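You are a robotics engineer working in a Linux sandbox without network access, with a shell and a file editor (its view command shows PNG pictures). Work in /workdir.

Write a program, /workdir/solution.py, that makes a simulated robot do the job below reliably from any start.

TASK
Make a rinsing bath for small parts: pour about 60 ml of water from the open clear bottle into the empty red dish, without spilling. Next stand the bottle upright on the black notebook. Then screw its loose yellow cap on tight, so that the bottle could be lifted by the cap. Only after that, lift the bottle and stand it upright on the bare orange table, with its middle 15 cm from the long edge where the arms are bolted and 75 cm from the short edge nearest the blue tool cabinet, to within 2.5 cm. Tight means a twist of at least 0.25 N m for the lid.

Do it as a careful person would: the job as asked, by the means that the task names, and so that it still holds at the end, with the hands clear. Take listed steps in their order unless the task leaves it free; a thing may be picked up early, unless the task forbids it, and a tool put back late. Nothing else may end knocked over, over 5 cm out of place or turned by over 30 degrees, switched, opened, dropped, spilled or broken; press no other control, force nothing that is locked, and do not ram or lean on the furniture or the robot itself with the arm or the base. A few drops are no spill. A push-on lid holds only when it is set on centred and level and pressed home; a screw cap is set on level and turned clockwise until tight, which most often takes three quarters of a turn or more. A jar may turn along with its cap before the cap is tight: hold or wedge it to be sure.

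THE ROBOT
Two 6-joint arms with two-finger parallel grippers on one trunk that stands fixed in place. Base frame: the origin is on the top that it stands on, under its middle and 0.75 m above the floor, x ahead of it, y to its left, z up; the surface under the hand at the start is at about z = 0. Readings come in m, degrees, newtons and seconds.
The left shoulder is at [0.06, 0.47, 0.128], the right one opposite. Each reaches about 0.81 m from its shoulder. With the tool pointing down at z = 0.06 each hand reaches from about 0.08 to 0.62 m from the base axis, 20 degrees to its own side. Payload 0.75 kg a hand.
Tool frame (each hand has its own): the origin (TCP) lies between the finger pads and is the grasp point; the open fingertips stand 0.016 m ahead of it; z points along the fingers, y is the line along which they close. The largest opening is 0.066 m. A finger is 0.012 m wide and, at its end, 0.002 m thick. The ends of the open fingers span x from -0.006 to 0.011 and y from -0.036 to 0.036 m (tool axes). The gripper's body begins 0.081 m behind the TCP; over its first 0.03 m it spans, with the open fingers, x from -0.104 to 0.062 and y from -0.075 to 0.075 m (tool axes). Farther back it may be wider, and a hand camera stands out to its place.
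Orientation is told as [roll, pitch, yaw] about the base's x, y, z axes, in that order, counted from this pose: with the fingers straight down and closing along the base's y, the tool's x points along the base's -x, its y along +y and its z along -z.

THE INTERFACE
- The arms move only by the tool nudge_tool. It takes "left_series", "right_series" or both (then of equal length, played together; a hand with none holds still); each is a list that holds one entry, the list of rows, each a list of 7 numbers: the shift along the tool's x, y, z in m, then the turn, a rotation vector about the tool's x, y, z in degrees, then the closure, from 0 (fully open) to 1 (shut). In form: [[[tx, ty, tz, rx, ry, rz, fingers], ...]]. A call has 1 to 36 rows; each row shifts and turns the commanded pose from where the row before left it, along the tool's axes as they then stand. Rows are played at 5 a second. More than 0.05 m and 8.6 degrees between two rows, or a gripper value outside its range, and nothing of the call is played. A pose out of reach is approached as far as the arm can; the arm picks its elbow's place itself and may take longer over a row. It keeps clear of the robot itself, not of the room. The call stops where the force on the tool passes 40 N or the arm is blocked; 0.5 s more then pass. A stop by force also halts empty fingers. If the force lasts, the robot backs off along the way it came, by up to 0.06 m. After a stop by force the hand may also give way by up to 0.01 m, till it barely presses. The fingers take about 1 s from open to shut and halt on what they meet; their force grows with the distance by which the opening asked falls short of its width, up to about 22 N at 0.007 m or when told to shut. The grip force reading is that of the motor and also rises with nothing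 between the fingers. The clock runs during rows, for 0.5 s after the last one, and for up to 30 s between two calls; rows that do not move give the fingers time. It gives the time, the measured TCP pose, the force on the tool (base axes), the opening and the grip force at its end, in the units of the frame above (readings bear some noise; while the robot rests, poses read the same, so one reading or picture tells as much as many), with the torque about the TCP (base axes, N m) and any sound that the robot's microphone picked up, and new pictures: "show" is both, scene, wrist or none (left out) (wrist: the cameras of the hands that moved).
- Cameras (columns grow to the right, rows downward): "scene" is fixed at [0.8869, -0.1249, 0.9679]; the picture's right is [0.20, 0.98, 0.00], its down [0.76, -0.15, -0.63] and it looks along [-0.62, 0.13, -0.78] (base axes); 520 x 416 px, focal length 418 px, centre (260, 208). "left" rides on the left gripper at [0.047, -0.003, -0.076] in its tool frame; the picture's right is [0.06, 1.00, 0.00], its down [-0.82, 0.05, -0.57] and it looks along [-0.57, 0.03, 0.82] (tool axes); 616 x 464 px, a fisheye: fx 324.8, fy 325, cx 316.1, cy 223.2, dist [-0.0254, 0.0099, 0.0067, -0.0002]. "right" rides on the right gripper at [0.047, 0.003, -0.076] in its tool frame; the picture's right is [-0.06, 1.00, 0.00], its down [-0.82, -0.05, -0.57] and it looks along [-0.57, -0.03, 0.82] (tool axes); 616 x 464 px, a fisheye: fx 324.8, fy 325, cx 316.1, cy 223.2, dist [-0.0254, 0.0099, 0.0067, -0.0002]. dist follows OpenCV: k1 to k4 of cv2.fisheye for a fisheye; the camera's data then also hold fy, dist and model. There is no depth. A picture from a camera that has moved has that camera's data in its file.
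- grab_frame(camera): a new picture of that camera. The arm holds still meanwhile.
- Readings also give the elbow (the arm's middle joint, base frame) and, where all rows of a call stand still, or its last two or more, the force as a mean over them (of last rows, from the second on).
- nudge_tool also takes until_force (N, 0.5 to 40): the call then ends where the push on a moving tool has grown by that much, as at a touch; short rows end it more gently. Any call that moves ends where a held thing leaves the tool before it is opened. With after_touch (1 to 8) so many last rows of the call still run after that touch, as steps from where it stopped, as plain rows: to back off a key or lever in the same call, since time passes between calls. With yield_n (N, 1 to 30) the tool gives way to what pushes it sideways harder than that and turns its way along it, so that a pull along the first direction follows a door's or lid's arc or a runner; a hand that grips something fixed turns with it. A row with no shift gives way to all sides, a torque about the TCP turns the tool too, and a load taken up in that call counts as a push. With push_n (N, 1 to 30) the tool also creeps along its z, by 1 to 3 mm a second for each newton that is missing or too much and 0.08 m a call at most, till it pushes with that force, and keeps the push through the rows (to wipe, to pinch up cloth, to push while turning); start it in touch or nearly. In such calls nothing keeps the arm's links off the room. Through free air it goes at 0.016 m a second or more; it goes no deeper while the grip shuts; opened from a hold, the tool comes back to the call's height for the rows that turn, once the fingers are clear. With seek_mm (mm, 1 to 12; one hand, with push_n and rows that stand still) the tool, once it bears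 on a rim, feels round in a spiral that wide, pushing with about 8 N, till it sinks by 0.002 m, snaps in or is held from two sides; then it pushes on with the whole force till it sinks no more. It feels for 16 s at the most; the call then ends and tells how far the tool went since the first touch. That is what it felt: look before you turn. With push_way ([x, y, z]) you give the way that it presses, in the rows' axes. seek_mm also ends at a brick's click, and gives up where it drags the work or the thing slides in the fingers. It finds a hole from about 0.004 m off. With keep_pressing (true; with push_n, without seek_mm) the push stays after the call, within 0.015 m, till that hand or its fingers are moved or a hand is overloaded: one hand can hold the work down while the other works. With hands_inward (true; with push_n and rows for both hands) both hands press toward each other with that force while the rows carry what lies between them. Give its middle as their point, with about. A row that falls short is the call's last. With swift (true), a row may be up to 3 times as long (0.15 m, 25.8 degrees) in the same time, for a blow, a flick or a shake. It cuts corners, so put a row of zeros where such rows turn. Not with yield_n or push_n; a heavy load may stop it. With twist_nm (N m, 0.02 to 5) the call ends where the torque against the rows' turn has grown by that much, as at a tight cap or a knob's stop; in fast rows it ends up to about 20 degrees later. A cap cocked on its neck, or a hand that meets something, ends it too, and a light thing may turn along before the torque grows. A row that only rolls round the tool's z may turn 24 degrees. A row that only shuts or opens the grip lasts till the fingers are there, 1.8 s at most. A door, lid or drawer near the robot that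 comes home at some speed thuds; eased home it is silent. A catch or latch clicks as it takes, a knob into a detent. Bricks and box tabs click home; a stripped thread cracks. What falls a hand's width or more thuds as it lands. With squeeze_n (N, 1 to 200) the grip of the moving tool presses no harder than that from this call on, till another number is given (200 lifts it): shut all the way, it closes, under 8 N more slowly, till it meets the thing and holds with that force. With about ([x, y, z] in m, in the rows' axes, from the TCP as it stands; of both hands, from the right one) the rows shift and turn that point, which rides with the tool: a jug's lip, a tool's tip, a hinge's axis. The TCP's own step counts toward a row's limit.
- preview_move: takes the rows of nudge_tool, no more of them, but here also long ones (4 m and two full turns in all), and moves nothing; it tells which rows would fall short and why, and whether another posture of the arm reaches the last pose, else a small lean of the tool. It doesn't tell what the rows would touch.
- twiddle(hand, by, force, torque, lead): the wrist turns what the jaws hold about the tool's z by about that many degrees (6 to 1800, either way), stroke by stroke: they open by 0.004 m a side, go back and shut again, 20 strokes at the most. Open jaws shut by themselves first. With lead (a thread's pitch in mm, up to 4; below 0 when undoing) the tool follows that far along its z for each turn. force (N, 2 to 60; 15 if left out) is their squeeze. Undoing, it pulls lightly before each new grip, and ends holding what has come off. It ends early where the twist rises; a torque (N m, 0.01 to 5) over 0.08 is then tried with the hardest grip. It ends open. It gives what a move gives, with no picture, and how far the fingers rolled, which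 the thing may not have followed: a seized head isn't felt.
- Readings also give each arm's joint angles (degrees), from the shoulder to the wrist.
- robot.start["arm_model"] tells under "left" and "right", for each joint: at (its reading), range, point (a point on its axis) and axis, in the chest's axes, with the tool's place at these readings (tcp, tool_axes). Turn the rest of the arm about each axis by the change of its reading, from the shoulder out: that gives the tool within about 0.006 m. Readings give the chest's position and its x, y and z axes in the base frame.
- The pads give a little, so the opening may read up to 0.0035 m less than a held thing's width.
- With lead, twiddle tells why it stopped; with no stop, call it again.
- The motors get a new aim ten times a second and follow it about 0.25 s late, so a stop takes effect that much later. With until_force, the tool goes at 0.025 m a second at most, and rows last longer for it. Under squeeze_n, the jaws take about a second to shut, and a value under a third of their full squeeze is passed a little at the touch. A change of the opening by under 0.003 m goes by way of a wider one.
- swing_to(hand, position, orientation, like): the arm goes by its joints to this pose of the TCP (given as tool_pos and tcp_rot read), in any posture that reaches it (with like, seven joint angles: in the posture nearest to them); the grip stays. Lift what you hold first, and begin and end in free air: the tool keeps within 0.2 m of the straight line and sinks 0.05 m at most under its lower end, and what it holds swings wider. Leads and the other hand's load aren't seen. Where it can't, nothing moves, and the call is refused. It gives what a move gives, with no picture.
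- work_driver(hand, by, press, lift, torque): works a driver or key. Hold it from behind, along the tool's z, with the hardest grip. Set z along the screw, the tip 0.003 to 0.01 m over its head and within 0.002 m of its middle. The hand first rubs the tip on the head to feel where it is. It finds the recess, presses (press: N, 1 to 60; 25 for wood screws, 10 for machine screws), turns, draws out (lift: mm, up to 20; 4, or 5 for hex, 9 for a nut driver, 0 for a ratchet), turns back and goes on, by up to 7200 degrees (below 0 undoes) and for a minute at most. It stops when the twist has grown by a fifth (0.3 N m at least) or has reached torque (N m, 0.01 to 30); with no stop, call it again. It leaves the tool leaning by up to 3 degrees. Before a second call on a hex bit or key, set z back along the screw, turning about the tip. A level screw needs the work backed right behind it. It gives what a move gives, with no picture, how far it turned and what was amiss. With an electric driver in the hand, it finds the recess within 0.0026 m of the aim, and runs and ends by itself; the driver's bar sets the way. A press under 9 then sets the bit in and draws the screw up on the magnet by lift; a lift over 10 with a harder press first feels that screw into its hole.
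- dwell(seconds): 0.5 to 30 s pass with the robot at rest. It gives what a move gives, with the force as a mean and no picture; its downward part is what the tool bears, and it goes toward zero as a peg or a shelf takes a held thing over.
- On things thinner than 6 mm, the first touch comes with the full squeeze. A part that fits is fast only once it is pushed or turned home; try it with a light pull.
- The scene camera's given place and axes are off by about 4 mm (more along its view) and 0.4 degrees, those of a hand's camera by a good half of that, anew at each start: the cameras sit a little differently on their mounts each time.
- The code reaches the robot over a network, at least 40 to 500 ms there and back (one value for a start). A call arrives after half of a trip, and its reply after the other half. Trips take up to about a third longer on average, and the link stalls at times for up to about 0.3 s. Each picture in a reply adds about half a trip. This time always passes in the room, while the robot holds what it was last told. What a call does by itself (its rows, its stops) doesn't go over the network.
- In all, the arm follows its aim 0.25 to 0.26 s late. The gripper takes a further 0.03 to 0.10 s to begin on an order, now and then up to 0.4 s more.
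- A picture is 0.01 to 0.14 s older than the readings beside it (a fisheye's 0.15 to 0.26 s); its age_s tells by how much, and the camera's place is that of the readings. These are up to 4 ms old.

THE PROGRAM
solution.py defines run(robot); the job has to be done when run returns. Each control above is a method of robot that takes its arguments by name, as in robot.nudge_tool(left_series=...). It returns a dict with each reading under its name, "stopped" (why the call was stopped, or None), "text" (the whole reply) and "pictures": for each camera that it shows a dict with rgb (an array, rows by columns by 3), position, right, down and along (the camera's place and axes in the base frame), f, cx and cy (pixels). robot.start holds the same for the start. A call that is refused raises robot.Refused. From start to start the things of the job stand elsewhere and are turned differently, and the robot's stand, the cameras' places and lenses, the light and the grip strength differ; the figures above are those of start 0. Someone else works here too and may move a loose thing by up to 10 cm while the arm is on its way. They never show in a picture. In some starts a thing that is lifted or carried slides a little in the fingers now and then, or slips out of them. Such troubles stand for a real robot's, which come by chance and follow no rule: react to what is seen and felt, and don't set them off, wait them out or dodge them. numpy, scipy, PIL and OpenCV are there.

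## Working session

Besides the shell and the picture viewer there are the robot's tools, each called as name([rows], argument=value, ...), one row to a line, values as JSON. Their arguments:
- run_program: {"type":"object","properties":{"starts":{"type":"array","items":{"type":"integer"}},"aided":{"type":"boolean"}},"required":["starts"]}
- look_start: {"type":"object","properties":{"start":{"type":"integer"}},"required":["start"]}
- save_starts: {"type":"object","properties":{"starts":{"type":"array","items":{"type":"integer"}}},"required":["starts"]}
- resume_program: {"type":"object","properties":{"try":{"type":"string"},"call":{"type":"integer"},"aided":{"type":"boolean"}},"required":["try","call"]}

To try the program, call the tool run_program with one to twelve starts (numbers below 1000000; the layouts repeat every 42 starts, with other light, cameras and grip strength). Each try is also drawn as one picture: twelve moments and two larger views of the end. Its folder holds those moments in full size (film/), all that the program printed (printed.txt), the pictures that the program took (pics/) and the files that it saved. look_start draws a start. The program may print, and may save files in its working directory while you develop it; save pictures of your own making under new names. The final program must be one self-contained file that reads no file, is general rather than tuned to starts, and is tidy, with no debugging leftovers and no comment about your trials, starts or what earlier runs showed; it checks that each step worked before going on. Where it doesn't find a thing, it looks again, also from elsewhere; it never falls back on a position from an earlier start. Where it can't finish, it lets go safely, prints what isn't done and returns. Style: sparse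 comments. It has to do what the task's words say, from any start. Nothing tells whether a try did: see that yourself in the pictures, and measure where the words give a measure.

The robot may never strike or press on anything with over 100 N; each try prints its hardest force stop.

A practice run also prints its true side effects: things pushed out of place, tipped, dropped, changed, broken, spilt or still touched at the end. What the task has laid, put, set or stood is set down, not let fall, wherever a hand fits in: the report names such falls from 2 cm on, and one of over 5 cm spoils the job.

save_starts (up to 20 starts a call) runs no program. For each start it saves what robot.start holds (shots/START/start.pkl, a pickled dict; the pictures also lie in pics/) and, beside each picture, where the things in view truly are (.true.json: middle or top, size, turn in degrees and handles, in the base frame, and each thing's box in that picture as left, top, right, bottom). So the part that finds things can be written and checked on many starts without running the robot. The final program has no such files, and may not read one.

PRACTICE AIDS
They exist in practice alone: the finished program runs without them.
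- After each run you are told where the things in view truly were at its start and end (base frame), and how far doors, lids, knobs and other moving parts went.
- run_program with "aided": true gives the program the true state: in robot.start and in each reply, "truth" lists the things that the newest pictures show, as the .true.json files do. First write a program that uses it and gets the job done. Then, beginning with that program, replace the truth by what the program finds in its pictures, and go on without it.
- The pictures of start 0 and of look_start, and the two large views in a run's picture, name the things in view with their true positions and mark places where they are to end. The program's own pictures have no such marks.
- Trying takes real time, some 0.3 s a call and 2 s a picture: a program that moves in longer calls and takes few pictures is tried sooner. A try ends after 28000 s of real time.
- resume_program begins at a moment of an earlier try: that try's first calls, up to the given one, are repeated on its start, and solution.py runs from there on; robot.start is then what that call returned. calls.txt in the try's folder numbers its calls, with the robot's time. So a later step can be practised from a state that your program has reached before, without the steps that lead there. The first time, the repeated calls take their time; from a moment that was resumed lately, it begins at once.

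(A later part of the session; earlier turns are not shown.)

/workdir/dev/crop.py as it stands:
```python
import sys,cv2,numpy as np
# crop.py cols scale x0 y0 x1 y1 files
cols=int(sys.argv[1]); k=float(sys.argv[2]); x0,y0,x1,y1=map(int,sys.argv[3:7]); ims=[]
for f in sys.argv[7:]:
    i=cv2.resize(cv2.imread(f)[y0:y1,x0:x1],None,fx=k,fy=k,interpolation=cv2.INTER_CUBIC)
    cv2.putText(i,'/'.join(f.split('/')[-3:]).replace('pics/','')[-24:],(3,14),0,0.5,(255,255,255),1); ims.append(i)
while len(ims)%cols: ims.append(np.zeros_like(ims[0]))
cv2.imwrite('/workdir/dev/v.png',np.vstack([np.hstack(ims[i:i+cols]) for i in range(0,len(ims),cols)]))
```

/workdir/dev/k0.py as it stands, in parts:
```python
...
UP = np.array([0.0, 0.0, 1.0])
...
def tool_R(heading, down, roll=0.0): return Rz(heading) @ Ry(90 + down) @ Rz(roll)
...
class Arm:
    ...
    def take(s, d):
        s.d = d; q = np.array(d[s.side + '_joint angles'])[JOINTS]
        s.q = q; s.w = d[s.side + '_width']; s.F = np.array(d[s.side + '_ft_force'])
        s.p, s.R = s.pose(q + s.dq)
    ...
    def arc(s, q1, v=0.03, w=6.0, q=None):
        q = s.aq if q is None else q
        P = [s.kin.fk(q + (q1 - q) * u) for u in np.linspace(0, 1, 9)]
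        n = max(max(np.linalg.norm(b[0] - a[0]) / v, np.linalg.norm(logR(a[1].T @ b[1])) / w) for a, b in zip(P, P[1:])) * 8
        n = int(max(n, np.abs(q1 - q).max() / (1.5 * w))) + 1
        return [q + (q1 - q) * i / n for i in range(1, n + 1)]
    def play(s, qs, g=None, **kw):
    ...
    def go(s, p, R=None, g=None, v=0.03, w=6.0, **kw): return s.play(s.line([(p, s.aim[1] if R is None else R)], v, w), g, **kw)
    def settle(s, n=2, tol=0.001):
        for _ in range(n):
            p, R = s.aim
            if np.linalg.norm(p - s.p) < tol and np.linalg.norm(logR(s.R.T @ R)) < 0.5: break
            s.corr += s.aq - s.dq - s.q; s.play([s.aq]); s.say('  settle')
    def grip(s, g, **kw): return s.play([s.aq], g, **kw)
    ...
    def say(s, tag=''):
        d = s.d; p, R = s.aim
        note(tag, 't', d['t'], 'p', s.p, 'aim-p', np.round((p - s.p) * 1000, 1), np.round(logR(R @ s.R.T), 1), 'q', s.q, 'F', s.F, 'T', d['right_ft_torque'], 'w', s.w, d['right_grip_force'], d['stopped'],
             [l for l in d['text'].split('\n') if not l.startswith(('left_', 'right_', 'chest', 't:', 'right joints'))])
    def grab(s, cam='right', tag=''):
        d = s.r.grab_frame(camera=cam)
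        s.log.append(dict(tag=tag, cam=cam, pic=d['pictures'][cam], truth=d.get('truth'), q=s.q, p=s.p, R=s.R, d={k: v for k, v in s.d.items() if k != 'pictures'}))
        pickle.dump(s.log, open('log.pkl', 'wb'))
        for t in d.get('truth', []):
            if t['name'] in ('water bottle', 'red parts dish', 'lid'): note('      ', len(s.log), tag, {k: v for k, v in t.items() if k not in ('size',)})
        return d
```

View /workdir/dev/v2.png

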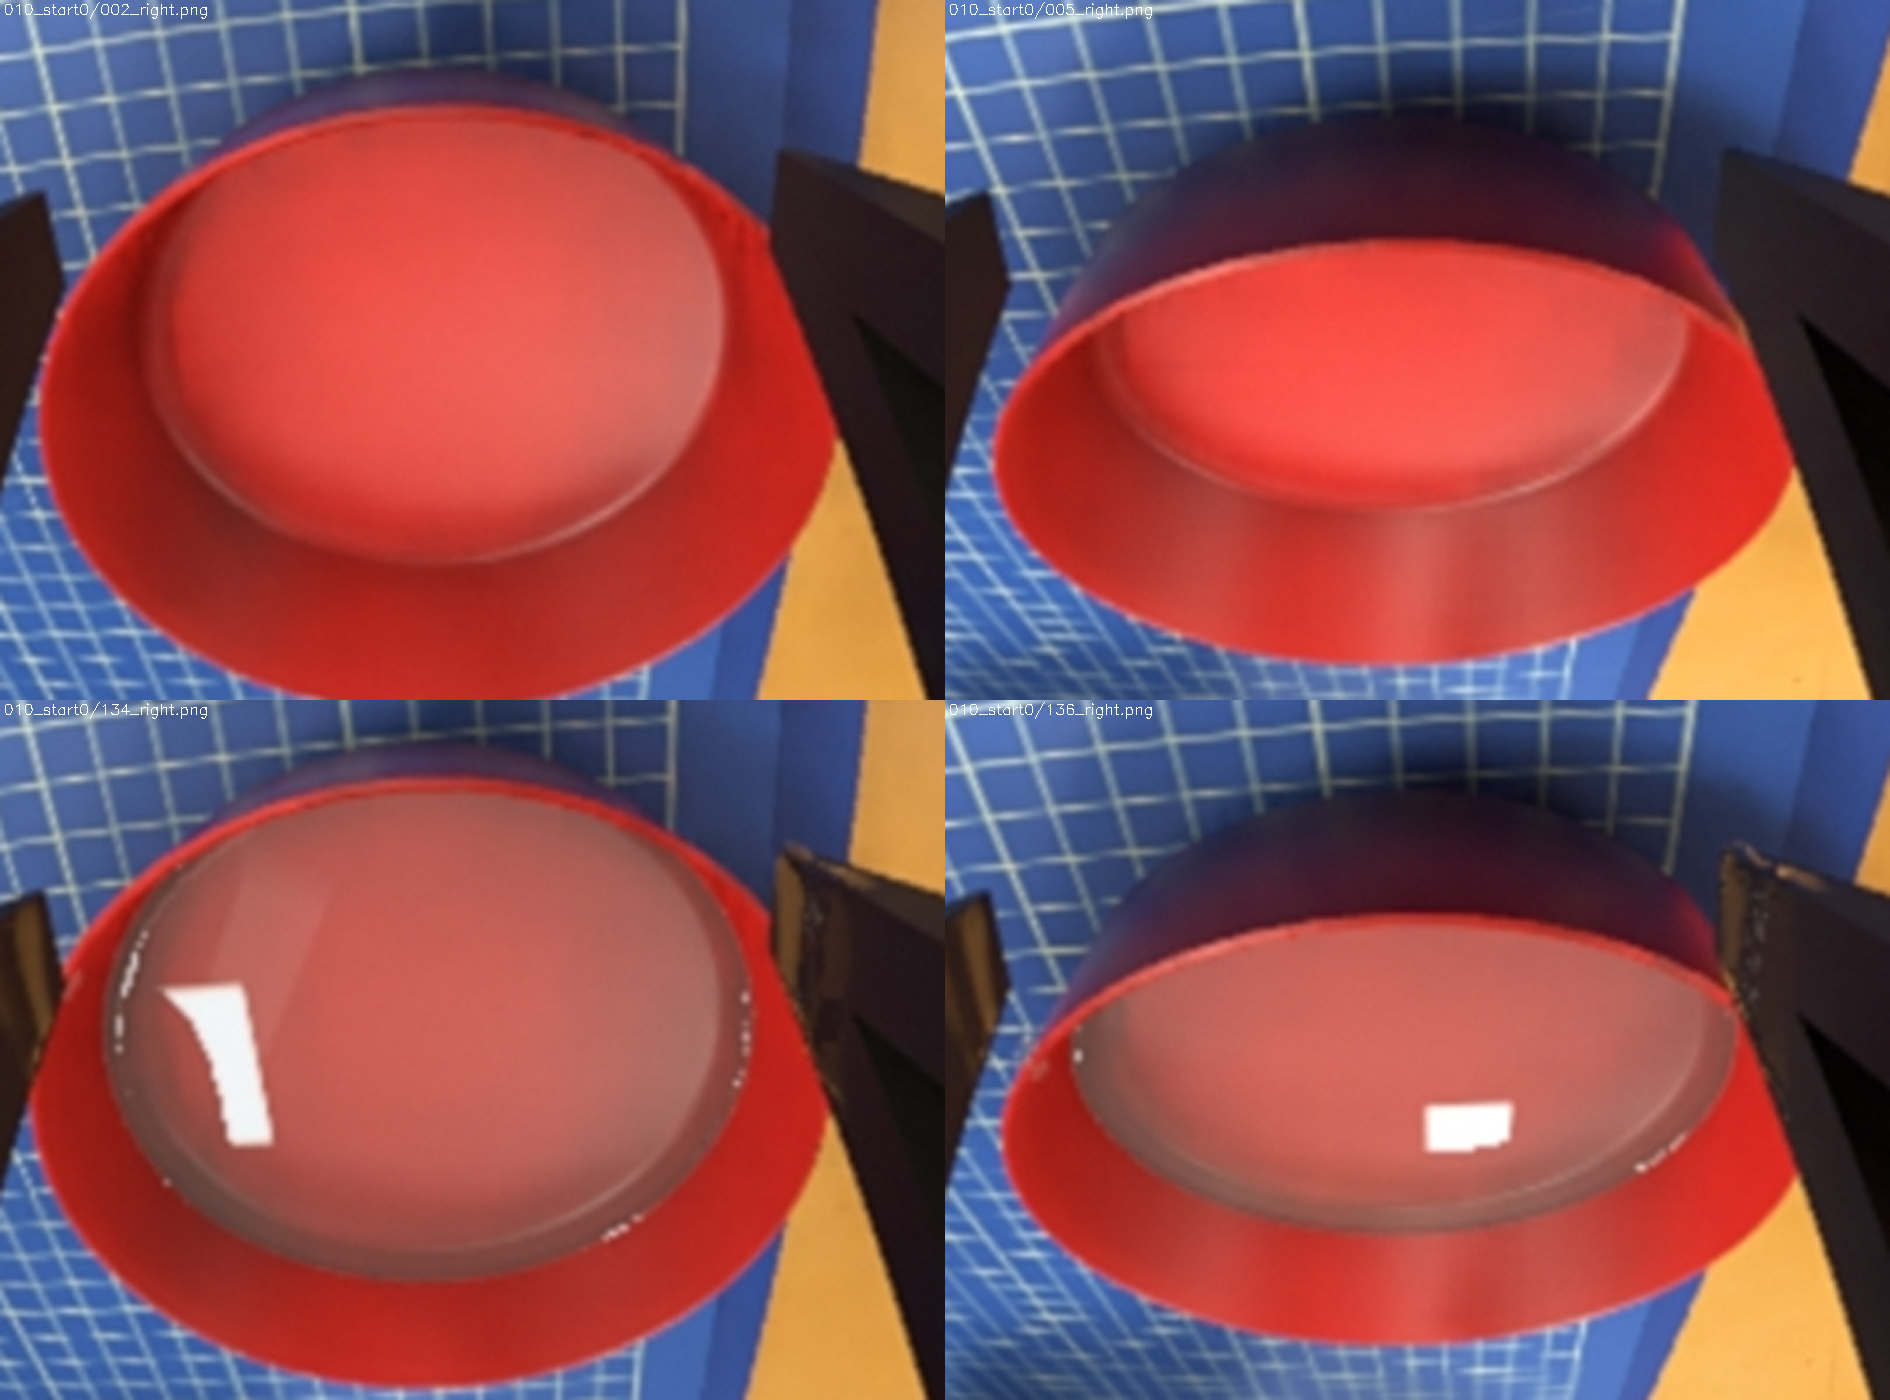

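```bash
cd /workdir; cat > dev/exp6.py <<'EOF'

def tr(a, name):
    return next(t for t in a.grab('scene')['truth'] if t['name'] == name)
def run(robot):
    a = Arm(robot, [0, 0.25, -0.79, -0.24, 2.7, -0.96], [0.0059, -0.0012, -0.0018]); a.say('start')
    c = np.array([0.08, -0.3, 0.0])
    a.go([0.2, -0.33, 0.15], tool_R(50, 90))
    a.go(c + UP * 0.10, tool_R(83, 90)); a.settle(); a.grab(tag='cap far')
    a.go(c + UP * 0.04, v=0.01); a.settle(); a.grab(tag='cap near')
    a.go(c + UP * 0.019, v=0.005); a.settle(); a.grab(tag='cap at')
    a.grip(1); a.say('shut'); a.grab(tag='shut')
    a.go(c + UP * 0.12, v=0.02); a.grab(tag='lifted')
    b = np.array([0.458, -0.312, 0.232])
    a.go([0.25, -0.33, 0.32], tool_R(40, 90)); a.go(b + UP * 0.06, tool_R(21, 90)); a.settle(); a.grab(tag='over')
    q = a.aq.copy(); q[5] = -150; a.play(a.arc(q)); a.settle(); a.grab(tag='over')
    a.go(b + UP * 0.03, v=0.005); a.settle(3); a.grab(tag='near')
    a.go(b + UP * 0.021, v=0.003); a.settle(3); a.grab(tag='nearer')
    a.play([a.aq] * 5, push_n=6); a.say('push'); a.grab(tag='push')
    for k in range(10):
        d = robot.nudge_tool(right_series=[[[0, 0, 0, 0, 0, 6, 1]] * 5], push_n=10 if k < 4 else 22, twist_nm=0.35, keep_pressing=True); a.take(d); a.say(f'turn {k}'); a.grab(tag='turn')
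EOF
cat dev/k0.py dev/exp6.py > solution.py; tail -4 runs/010_start0/calls.txt
```

```text
109 185.9 s nudge_tool
110 186.3 s grab_frame
111 188.2 s nudge_tool
112 188.6 s grab_frame
```

resume_program(try="runs/010_start0", call=111, aided=true)

```text
start 0: the program ran to its end; ended at 271 s after 56 calls; force stops 0; side effects: water tipped; spilled 183 ml or g; log book is still touched; water/cap is still touched; something was spilt; picture: runs/011_start0/film.png
truly, at the start (base frame, m): water bottle middle [0.052, -0.217, 0.107], turned 144.0 degrees; red parts dish middle [0.252, -0.325, 0.023], turned -112.0 degrees; notebook middle [0.454, -0.299, 0.013], turned 166.0 degrees; table front strip top [0.04, 0.15, 0.0], turned -90.0 degrees; front port wheel middle [0.455, 0.376, 0.144], turned to -0.0 degrees (shut 0.0, open 360.0); mouse cord middle [0.387, 0.45, 0.006]; mouse scroll wheel middle [0.365, 0.244, 0.025], turned to 0.0 degrees (shut 0.0, open 360.0); rear port wheel middle [0.404, -0.09, 0.178], turned to -0.0 degrees (shut 0.0, open 360.0); lid middle [0.08, -0.3, 0.007], turned -90.0 degrees; pendant reverse key middle [0.306, 0.741, 0.033], slid to -0.0 (shut 0.0, open 0.002); pliers middle [0.29, -0.678, 0.008], turned -10.0 degrees; computer mouse middle [0.357, 0.213, 0.019], turned -106.0 degrees; small cutting mat middle [0.49, -0.276, 0.005], turned -89.0 degrees; pendant power knob middle [0.258, 0.764, 0.037], turned to 0.0 degrees (shut 0.0, open 90.0); pendant spin key middle [0.302, 0.77, 0.033], slid to -0.0 (shut 0.0, open 0.002); deck screw middle [0.609, 0.173, 0.347], turned -90.0 degrees
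truly, at the end (base frame, m): water bottle middle [0.592, -0.254, 0.037], turned 140.0 degrees; red parts dish middle [0.252, -0.325, 0.023], turned -112.0 degrees; notebook middle [0.456, -0.298, 0.012], turned 166.0 degrees; table front strip top [0.04, 0.15, 0.0], turned -90.0 degrees; lid middle [0.472, -0.307, 0.034], turned 140.0 degrees; small cutting mat middle [0.49, -0.276, 0.005], turned -89.0 degrees; large cutting mat middle [0.625, -0.259, 0.002], turned -89.0 degrees; rear port wheel middle [0.404, -0.09, 0.178], turned to -0.0 degrees (shut 0.0, open 360.0); red wire spool middle [0.617, -0.097, 0.046], turned -90.0 degrees; short cross screwdriver middle [0.696, -0.526, 0.017], turned -3.0 degrees; medium flat screwdriver middle [0.71, -0.557, 0.017], turned -2.0 degrees; computer mouse middle [0.357, 0.213, 0.019], turned -106.0 degrees; deck screw middle [0.61, -0.012, 0.347], turned -90.0 degrees; mouse scroll wheel middle [0.365, 0.244, 0.025], turned to 0.0 degrees (shut 0.0, open 360.0); pliers middle [0.29, -0.678, 0.008], turned -10.0 degrees
truly, parts that move: front port wheel turns from 0 (shut) to 360 (open) degrees: -0 at the start, -0 to -0 on the way, -0 at the end; mouse scroll wheel turns from 0 (shut) to 360 (open) degrees: 0 at the start, 0 to 0 on the way, 0 at the end; rear port wheel turns from 0 (shut) to 360 (open) degrees: -0 at the start, -0 to -0 on the way, -0 at the end; pendant reverse key slides from 0 (shut) to 2 (open) mm: -0 at the start, -0 to -0 on the way, -0 at the end; pendant power knob turns from 0 (shut) to 90 (open) degrees: 0 at the start, 0 to 0 on the way, 0 at the end; pendant spin key slides from 0 (shut) to 2 (open) mm: -0 at the start, -0 to -0 on the way, -0 at the end; pendant forward key slides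 from 0 (shut) to 2 (open) mm: -0 at the start, -0 to -0 on the way, -0 at the end; battery isolator knob turns from 0 (shut) to 90 (open) degrees: 90 at the start, 90 to 90 on the way, 90 at the end
```

```bash
cd /workdir; grep -v "red parts dish" runs/011_start0/notes.txt | sed "s/'name': //; s/'foot_top_z'.*\]//; s/  */ /g" | cut -c1-260
```

```text
start t 188.2 p [ 0.2554 -0.4131 0.0759] aim-p [0. 0. 0.] [0. 0. 0.] q [ -3.6 -24.2 147.3 24.1 57. -105.5] F [-0.1 -1.1 7.1] T [0.05, 0.37, 0.18] w 0.0659 0.0 None []
 settle t 194.3 p [ 0.0783 -0.3004 0.0973] aim-p [1.7 0.4 2.7] [ 0.2 0. -0.1] q [ 85.9 -31.5 144.9 0.2 64.6 3.8] F [ 0.7 -4.9 -1.7] T [0.41, 0.01, 0.04] w 0.0659 0.0 None []
 settle t 195.5 p [ 0.0788 -0.3008 0.0983] aim-p [1.2 0.8 1.7] [ 0.4 0. -0.1] q [ 85.7 -31.5 144.7 0.2 65. 3.6] F [-1.3 -4.7 -3.7] T [0.19, 0.03, -0.03] w 0.0659 0.0 None []
 1 cap far {'water bottle', 'centre': [0.458, -0.312, 0.125], 'yaw': 94.0, 'tilt': 0, }
 1 cap far {'lid', 'centre': [0.08, -0.3, 0.007], 'yaw': -90.0, 'tilt': 0, }
 settle t 199.6 p [ 0.0798 -0.2994 0.0403] aim-p [ 0.2 -0.6 -0.3] [-0. 0. -0.2] q [ 85.4 -23.5 152.2 0.2 49.1 3.2] F [-0.9 1. 6.5] T [-0.04, -0.02, -0.01] w 0.0659 0.0 None []
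 2 cap near {'water bottle', 'centre': [0.458, -0.312, 0.125], 'yaw': 94.0, 'tilt': 0, }
 2 cap near {'lid', 'centre': [0.08, -0.3, 0.007], 'yaw': -90.0, 'tilt': 0, }
 settle t 203.6 p [ 0.081 -0.3001 0.0191] aim-p [-1. 0.1 -0.1] [ 0.3 0. -0.2] q [ 85. -19.2 154.3 0.2 43. 2.8] F [1.1 0. 7.6] T [-0.41, 0.01, 0.1] w 0.0659 0.1 None []
 3 cap at {'water bottle', 'centre': [0.458, -0.312, 0.125], 'yaw': 94.0, 'tilt': 0, }
 3 cap at {'lid', 'centre': [0.08, -0.3, 0.007], 'yaw': -90.0, 'tilt': 0, }
shut t 205.9 p [ 0.0795 -0.3009 0.0173] aim-p [0.5 0.9 1.7] [ 0.1 -0.2 0.2] q [ 85.2 -19.1 154.7 0.5 42.4 3.2] F [0.1 1. 5.3] T [-0.11, 0.02, 0.01] w 0.0307 22.7 None []
 4 shut {'water bottle', 'centre': [0.458, -0.312, 0.125], 'yaw': 94.0, 'tilt': 0, }
 4 shut {'lid', 'centre': [0.081, -0.3, 0.007], 'yaw': -90.0, 'tilt': 0, }
 5 lifted {'water bottle', 'centre': [0.458, -0.312, 0.125], 'yaw': 94.0, 'tilt': 0, }
 5 lifted {'lid', 'centre': [0.081, -0.301, 0.099], 'yaw': -90.0, 'tilt': 1, }
 settle t 216.3 p [ 0.4593 -0.3124 0.2898] aim-p [-1.3 0.4 2.2] [ 0. -0.5 0.4] q [ 21.9 15.8 57. 0.4 105.5 2.3] F [-8. -2.7 -4.4] T [0.03, 0.15, 0.04] w 0.0306 22.6 None []
 settle t 217.6 p [ 0.4597 -0.3128 0.2903] aim-p [-1.7 0.8 1.7] [ 0.3 -0.2 0.5] q [ 22. 15.8 56.9 0. 105.5 2.4] F [7.5 3.7 7. ] T [-0.12, 0.42, -0.05] w 0.0306 21.9 None []
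 6 over {'water bottle', 'centre': [0.458, -0.312, 0.125], 'yaw': 94.0, 'tilt': 0, }
 6 over {'lid', 'centre': [0.463, -0.31, 0.279], 'yaw': -152.0, 'tilt': 0, }
 settle t 225.8 p [ 0.4598 -0.3117 0.2888] aim-p [-1.8 -0.3 3.2] [ 0.3 -0.3 0.1] q [ 22.1 15.8 57.2 0.1 105.2 -149. ] F [9.4 3.4 4.7] T [-0.03, 0.04, -0.02] w 0.0306 22.2 None []
 settle t 227.0 p [ 0.4594 -0.3107 0.2888] aim-p [-1.4 -1.3 3.2] [-0. -0.4 -0.3] q [ 22.1 15.8 57.2 0.4 105.2 -149.3] F [10.4 3.3 3.1] T [0.0, -0.24, -0.03] w 0.0306 21.7 None []
 7 over {'water bottle', 'centre': [0.458, -0.312, 0.125], 'yaw': 94.0, 'tilt': 0, }
 7 over {'lid', 'centre': [0.458, -0.309, 0.278], 'yaw': 0.0, 'tilt': 1, }
 settle t 231.0 p [ 0.4573 -0.3116 0.2626] aim-p [ 0.7 -0.4 -0.6] [-0.3 0.3 -0.1] q [ 22.1 13.1 66.3 0.4 98.1 -149.1] F [18.8 7.5 9.5] T [-0.08, 0.42, 0.05] w 0.0306 21.9 None []
 settle t 232.2 p [ 0.4571 -0.3124 0.2628] aim-p [ 0.9 0.4 -0.8] [-0.1 0.3 -0.1] q [ 22.1 13. 66.4 0.2 98.1 -149.1] F [ 3.1 1.1 -2.8] T [0.18, -0.29, 0.0] w 0.0306 21.7 None []
 settle t 233.4 p [ 0.4564 -0.3127 0.2634] aim-p [ 1.6 0.7 -1.4] [-0. 0.1 -0.1] q [ 22.1 13. 66.3 0.2 98.4 -149.1] F [-3.9 -1.2 -8.1] T [0.17, -0.34, 0.01] w 0.0306 21.9 None []
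 8 near {'water bottle', 'centre': [0.458, -0.312, 0.125], 'yaw': 94.0, 'tilt': 0, }
 8 near {'lid', 'centre': [0.455, -0.311, 0.252], 'yaw': -1.0, 'tilt': 0, }
 settle t 236.9 p [ 0.4578 -0.3118 0.2546] aim-p [ 0.2 -0.2 -1.6] [-0.1 0.1 -0.1] q [ 22.1 13. 68. 0.3 96.7 -149.1] F [7.9 3.4 3.9] T [-0.12, 0.04, -0.04] w 0.0306 21.3 None []
 settle t 238.1 p [ 0.4578 -0.3129 0.2525] aim-p [0.2 0.9 0.5] [0.2 0. 0.5] q [ 22.1 13. 68.4 0. 96.5 -148.6] F [9.1 3.7 6. ] T [-0.05, 0.33, 0.02] w 0.0306 21.9 None []
 settle t 239.4 p [ 0.4574 -0.3127 0.2525] aim-p [0.6 0.7 0.5] [ 0.2 -0.1 0. ] q [ 22.1 13. 68.4 0.1 96.6 -149. ] F [-8.7 -3.4 -7.8] T [0.05, -0.43, -0.05] w 0.0306 22.3 None []
 9 nearer {'water bottle', 'centre': [0.458, -0.312, 0.125], 'yaw': 94.0, 'tilt': 0, }
 9 nearer {'lid', 'centre': [0.455, -0.311, 0.242], 'yaw': -1.0, 'tilt': 0, }
push t 242.1 p [ 0.4583 -0.3123 0.2495] aim-p [-0.3 0.3 3.5] [-0.1 0.6 0. ] q [ 22.1 12.5 69.7 0.1 95. -149. ] F [13.4 4.5 15.8] T [-0.21, 0.42, -0.02] w 0.0306 22.1 None []
 10 push {'water bottle', 'centre': [0.458, -0.312, 0.125], 'yaw': 94.0, 'tilt': 0, }
 10 push {'lid', 'centre': [0.456, -0.311, 0.238], 'yaw': -1.0, 'tilt': 0, }
turn 0 t 244.7 p [ 0.459 -0.3132 0.2498] aim-p [-1. 1.2 3.2] [-0.7 1.4 29.6] q [ 22. 11.9 70.5 0. 93.9 -119.6] F [ 9.1 2.1 16.2] T [-0.2, 0.27, 0.09] w 0.0306 21.9 None []
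 11 turn {'water bottle', 'centre': [0.456, -0.311, 0.126], 'yaw': 88.0, 'tilt': 1, }
 11 turn {'lid', 'centre': [0.457, -0.31, 0.239], 'yaw': -30.0, 'tilt': 1, }
turn 1 t 247.4 p [ 0.4578 -0.3133 0.2496] aim-p [0.2 1.3 3.4] [-1.3 1.2 59.2] q [ 22. 11.5 71.1 0.1 93.5 -89.9] F [ 1.7 -0.3 12.3] T [-0.01, 0.18, 0.0] w 0.0306 22.2 None []
 12 turn {'water bottle', 'centre': [0.455, -0.307, 0.126], 'yaw': 87.0, 'tilt': 3, }
 12 turn {'lid', 'centre': [0.457, -0.31, 0.239], 'yaw': -60.0, 'tilt': 3, }
turn 2 t 250.1 p [ 0.4578 -0.3118 0.242 ] aim-p [ 0.2 -0.2 11. ] [-1.8 0.7 89.5] q [ 22.1 11.4 72.7 0.3 92. -59.5] F [ 7.3 2.5 15.2] T [-0.02, 0.46, 0.05] w 0.0301 22.4 None []
 13 turn {'water bottle', 'centre': [0.455, -0.301, 0.127], 'yaw': 64.0, 'tilt': 4, }
 13 turn {'lid', 'centre': [0.459, -0.307, 0.232], 'yaw': -87.0, 'tilt': 44, }
turn 3 t 252.8 p [ 0.458 -0.3113 0.2342] aim-p [-0. -0.7 18.8] [ -2. 0.1 119.4] q [ 22.1 11.4 74.2 0.4 90.6 -29.6] F [-3.3 -1.8 4.1] T [0.19, -0.21, 0.03] w 0.0304 22.3 None []
 14 turn {'water bottle', 'centre': [0.46, -0.3, 0.127], 'yaw': 60.0, 'tilt': 7, }
 14 turn {'lid', 'centre': [0.461, -0.307, 0.227], 'yaw': -111.0, 'tilt': 66, }
turn 4 t 255.6 p [ 0.4595 -0.311 0.2033] aim-p [-1.5 -1. 49.7] [ -1.4 -0.2 149.5] q [22.1 11.9 79.4 0.3 85.5 0.5] F [ 1.9 -0.3 6.6] T [-0.19, 0.37, -0.02] w 0.0302 22.0 None []
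 15 turn {'water bottle', 'centre': [0.468, -0.289, 0.128], 'yaw': 60.0, 'tilt': 14, }
 15 turn {'lid', 'centre': [0.463, -0.309, 0.195], 'yaw': -129.0, 'tilt': 78, }
turn 5 t 258.4 p [ 0.4626 -0.3094 0.1583] aim-p [-4.6 -2.6 94.7] [ -1.3 -0.8 179.5] q [22.1 13.4 85.9 0.4 77.6 30.5] F [1.8 0.8 6.3] T [-0.16, 0.34, -0.01] w 0.0302 21.9 None []
 16 turn {'water bottle', 'centre': [0.482, -0.268, 0.125], 'yaw': 61.0, 'tilt': 27, }
 16 turn {'lid', 'centre': [0.465, -0.309, 0.15], 'yaw': -161.0, 'tilt': 78, }
turn 6 t 261.0 p [ 0.4648 -0.3082 0.1131] aim-p [ -6.8 -3.8 139.9] [ 0.9 1.1 -150.4] q [22.1 15.7 91.4 0.5 69.7 60.5] F [ 1.9 -0.1 5.1] T [-0.17, 0.35, 0.01] w 0.0302 21.5 None []
 17 turn {'water bottle', 'centre': [0.575, -0.253, 0.04], 'yaw': 127.0, 'tilt': 98, }
 17 turn {'lid', 'centre': [0.467, -0.309, 0.105], 'yaw': 167.0, 'tilt': 78, }
turn 7 t 263.8 p [ 0.4684 -0.3063 0.0748] aim-p [-10.4 -5.7 178.2] [ 1.2 1.9 -120.6] q [22.2 18.4 95.1 0.4 62.5 90.4] F [-0.9 -0.4 14.4] T [-0.16, 0.2, 0.03] w 0.0302 22.1 None []
 18 turn {'water bottle', 'centre': [0.581, -0.252, 0.039], 'yaw': 129.0, 'tilt': 97, }
 18 turn {'lid', 'centre': [0.47, -0.308, 0.069], 'yaw': 133.0, 'tilt': 77, }
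turn 8 t 266.5 p [ 0.4699 -0.3042 0.0398] aim-p [-11.9 -7.8 213.2] [ 0.3 1.7 -90.6] q [ 22.3 21.8 97.1 0.6 57.4 120.4] F [-2.5 0.6 14.1] T [-0.33, 0.52, 0.05] w 0.03 21.8 None []
 19 turn {'water bottle', 'centre': [0.591, -0.254, 0.037], 'yaw': 140.0, 'tilt': 90, }
 19 turn {'lid', 'centre': [0.47, -0.305, 0.035], 'yaw': 143.0, 'tilt': 87, }
turn 9 t 270.4 p [ 0.4738 -0.3049 0.0346] aim-p [-15.8 -7.1 218.4] [ 0.3 2.8 -61.1] q [ 22.1 22.2 97.6 0.4 55.4 149.8] F [-5.5 -4.1 22.3] T [-0.32, 0.57, 0.18] w 0.0286 21.9 None []
 20 turn {'water bottle', 'centre': [0.592, -0.254, 0.037], 'yaw': 140.0, 'tilt': 90, }
 20 turn {'lid', 'centre': [0.472, -0.307, 0.034], 'yaw': 140.0, 'tilt': 89, }
```

View /workdir/runs/011_start0/film.png

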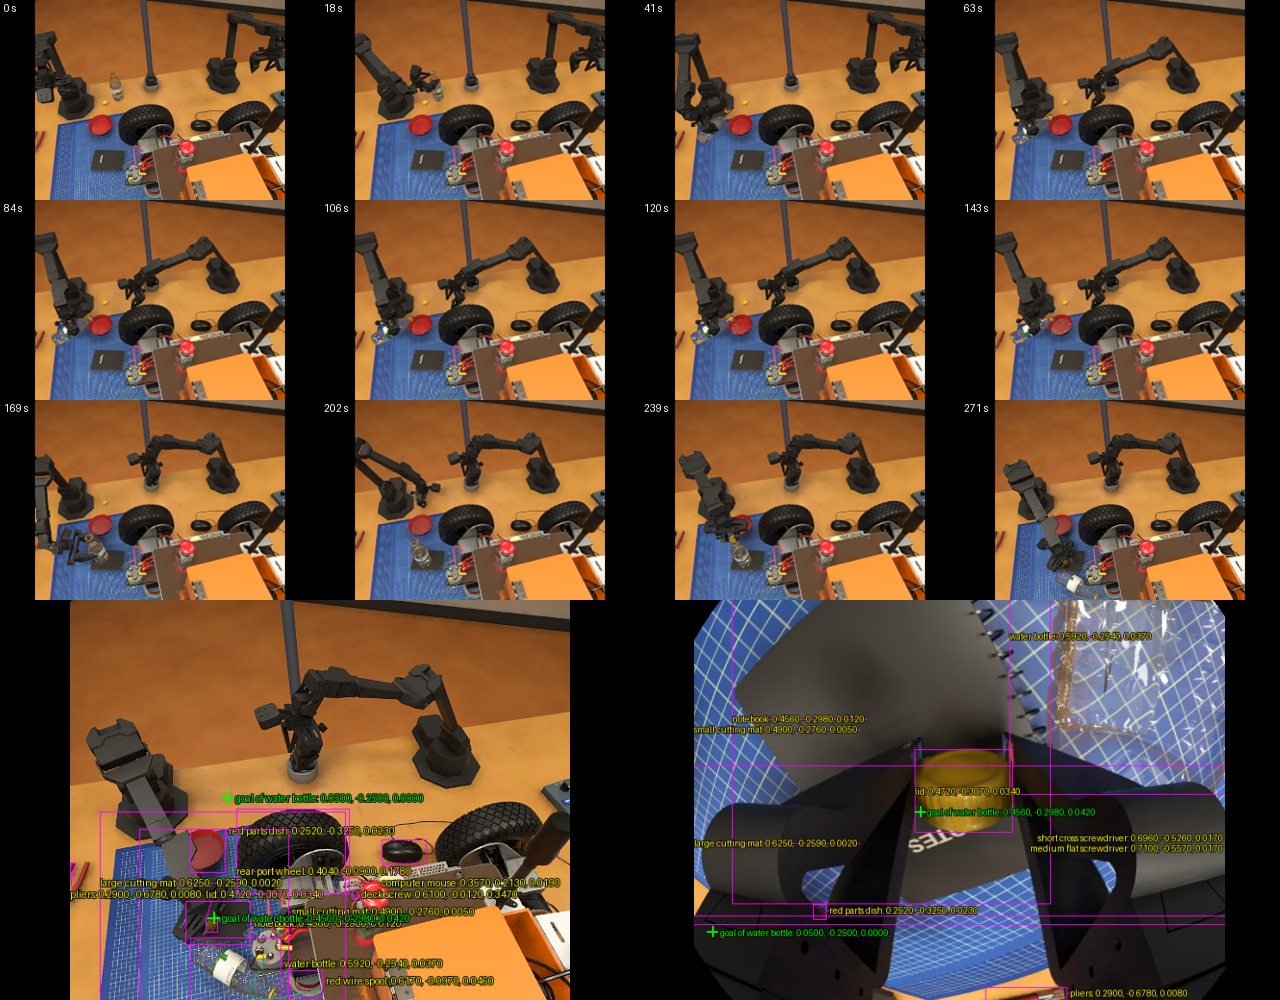

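```bash
cd /workdir; P=runs/011_start0/pics; L=($(ls $P/*_right.png)); echo ${#L[@]}; python dev/crop.py 4 2.3 215 40 415 290 ${L[@]:1:12}; cat runs/011_start0/calls.txt | sed -n 112,150p | tr '\n' ';'; python - <<'EOF'
import json
d=json.load(open('/workdir/shots/0/pics/000_scene.true.json'))
for t in (d if isinstance(d,list) else d.get('things',d)):
    if t['name'] in('water bottle','lid','red parts dish','notebook'): print(t)
EOF
```

```text
20
112 190.8 s nudge_tool;113 193.1 s nudge_tool;114 194.3 s nudge_tool;115 195.5 s nudge_tool;116 195.9 s grab_frame;117 198.4 s nudge_tool;118 199.6 s nudge_tool;119 200.1 s grab_frame;120 202.4 s nudge_tool;121 203.6 s nudge_tool;122 204.1 s grab_frame;123 205.9 s nudge_tool;124 206.4 s grab_frame;125 208.8 s nudge_tool;126 209.4 s grab_frame;127 212.5 s nudge_tool;128 215.0 s nudge_tool;129 216.3 s nudge_tool;130 217.6 s nudge_tool;131 218.1 s grab_frame;132 224.6 s nudge_tool;133 225.8 s nudge_tool;134 227.0 s nudge_tool;135 227.4 s grab_frame;136 229.9 s nudge_tool;137 231.0 s nudge_tool;138 232.2 s nudge_tool;139 233.4 s nudge_tool;140 233.9 s grab_frame;141 235.7 s nudge_tool;142 236.9 s nudge_tool;143 238.1 s nudge_tool;144 239.4 s nudge_tool;145 239.8 s grab_frame;146 242.1 s nudge_tool;147 242.5 s grab_frame;148 244.7 s nudge_tool;149 245.2 s grab_frame;150 247.4 s nudge_tool;{'name': 'water bottle', 'centre': [0.052, -0.217, 0.107], 'size': [0.064, 0.064, 0.213], 'yaw': 144.0, 'tilt': 0, 'foot_top_z': [0.0, 0.213], 'box': [155, 148, 184, 211]}
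{'name': 'red parts dish', 'centre': [0.252, -0.325, 0.023], 'size': [0.128, 0.125, 0.035], 'yaw': -112.0, 'tilt': 0, 'foot_top_z': [0.006, 0.041], 'box': [111, 238, 161, 283]}
{'name': 'notebook', 'centre': [0.454, -0.299, 0.013], 'size': [0.105, 0.148, 0.013], 'yaw': 166.0, 'tilt': 0, 'foot_top_z': [0.006, 0.019], 'box': [116, 312, 186, 357]}
{'name': 'lid', 'centre': [0.08, -0.3, 0.007], 'size': [0.032, 0.032, 0.013], 'yaw': -90.0, 'tilt': 0, 'foot_top_z': [0.0, 0.013], 'box': [140, 209, 152, 219]}
```

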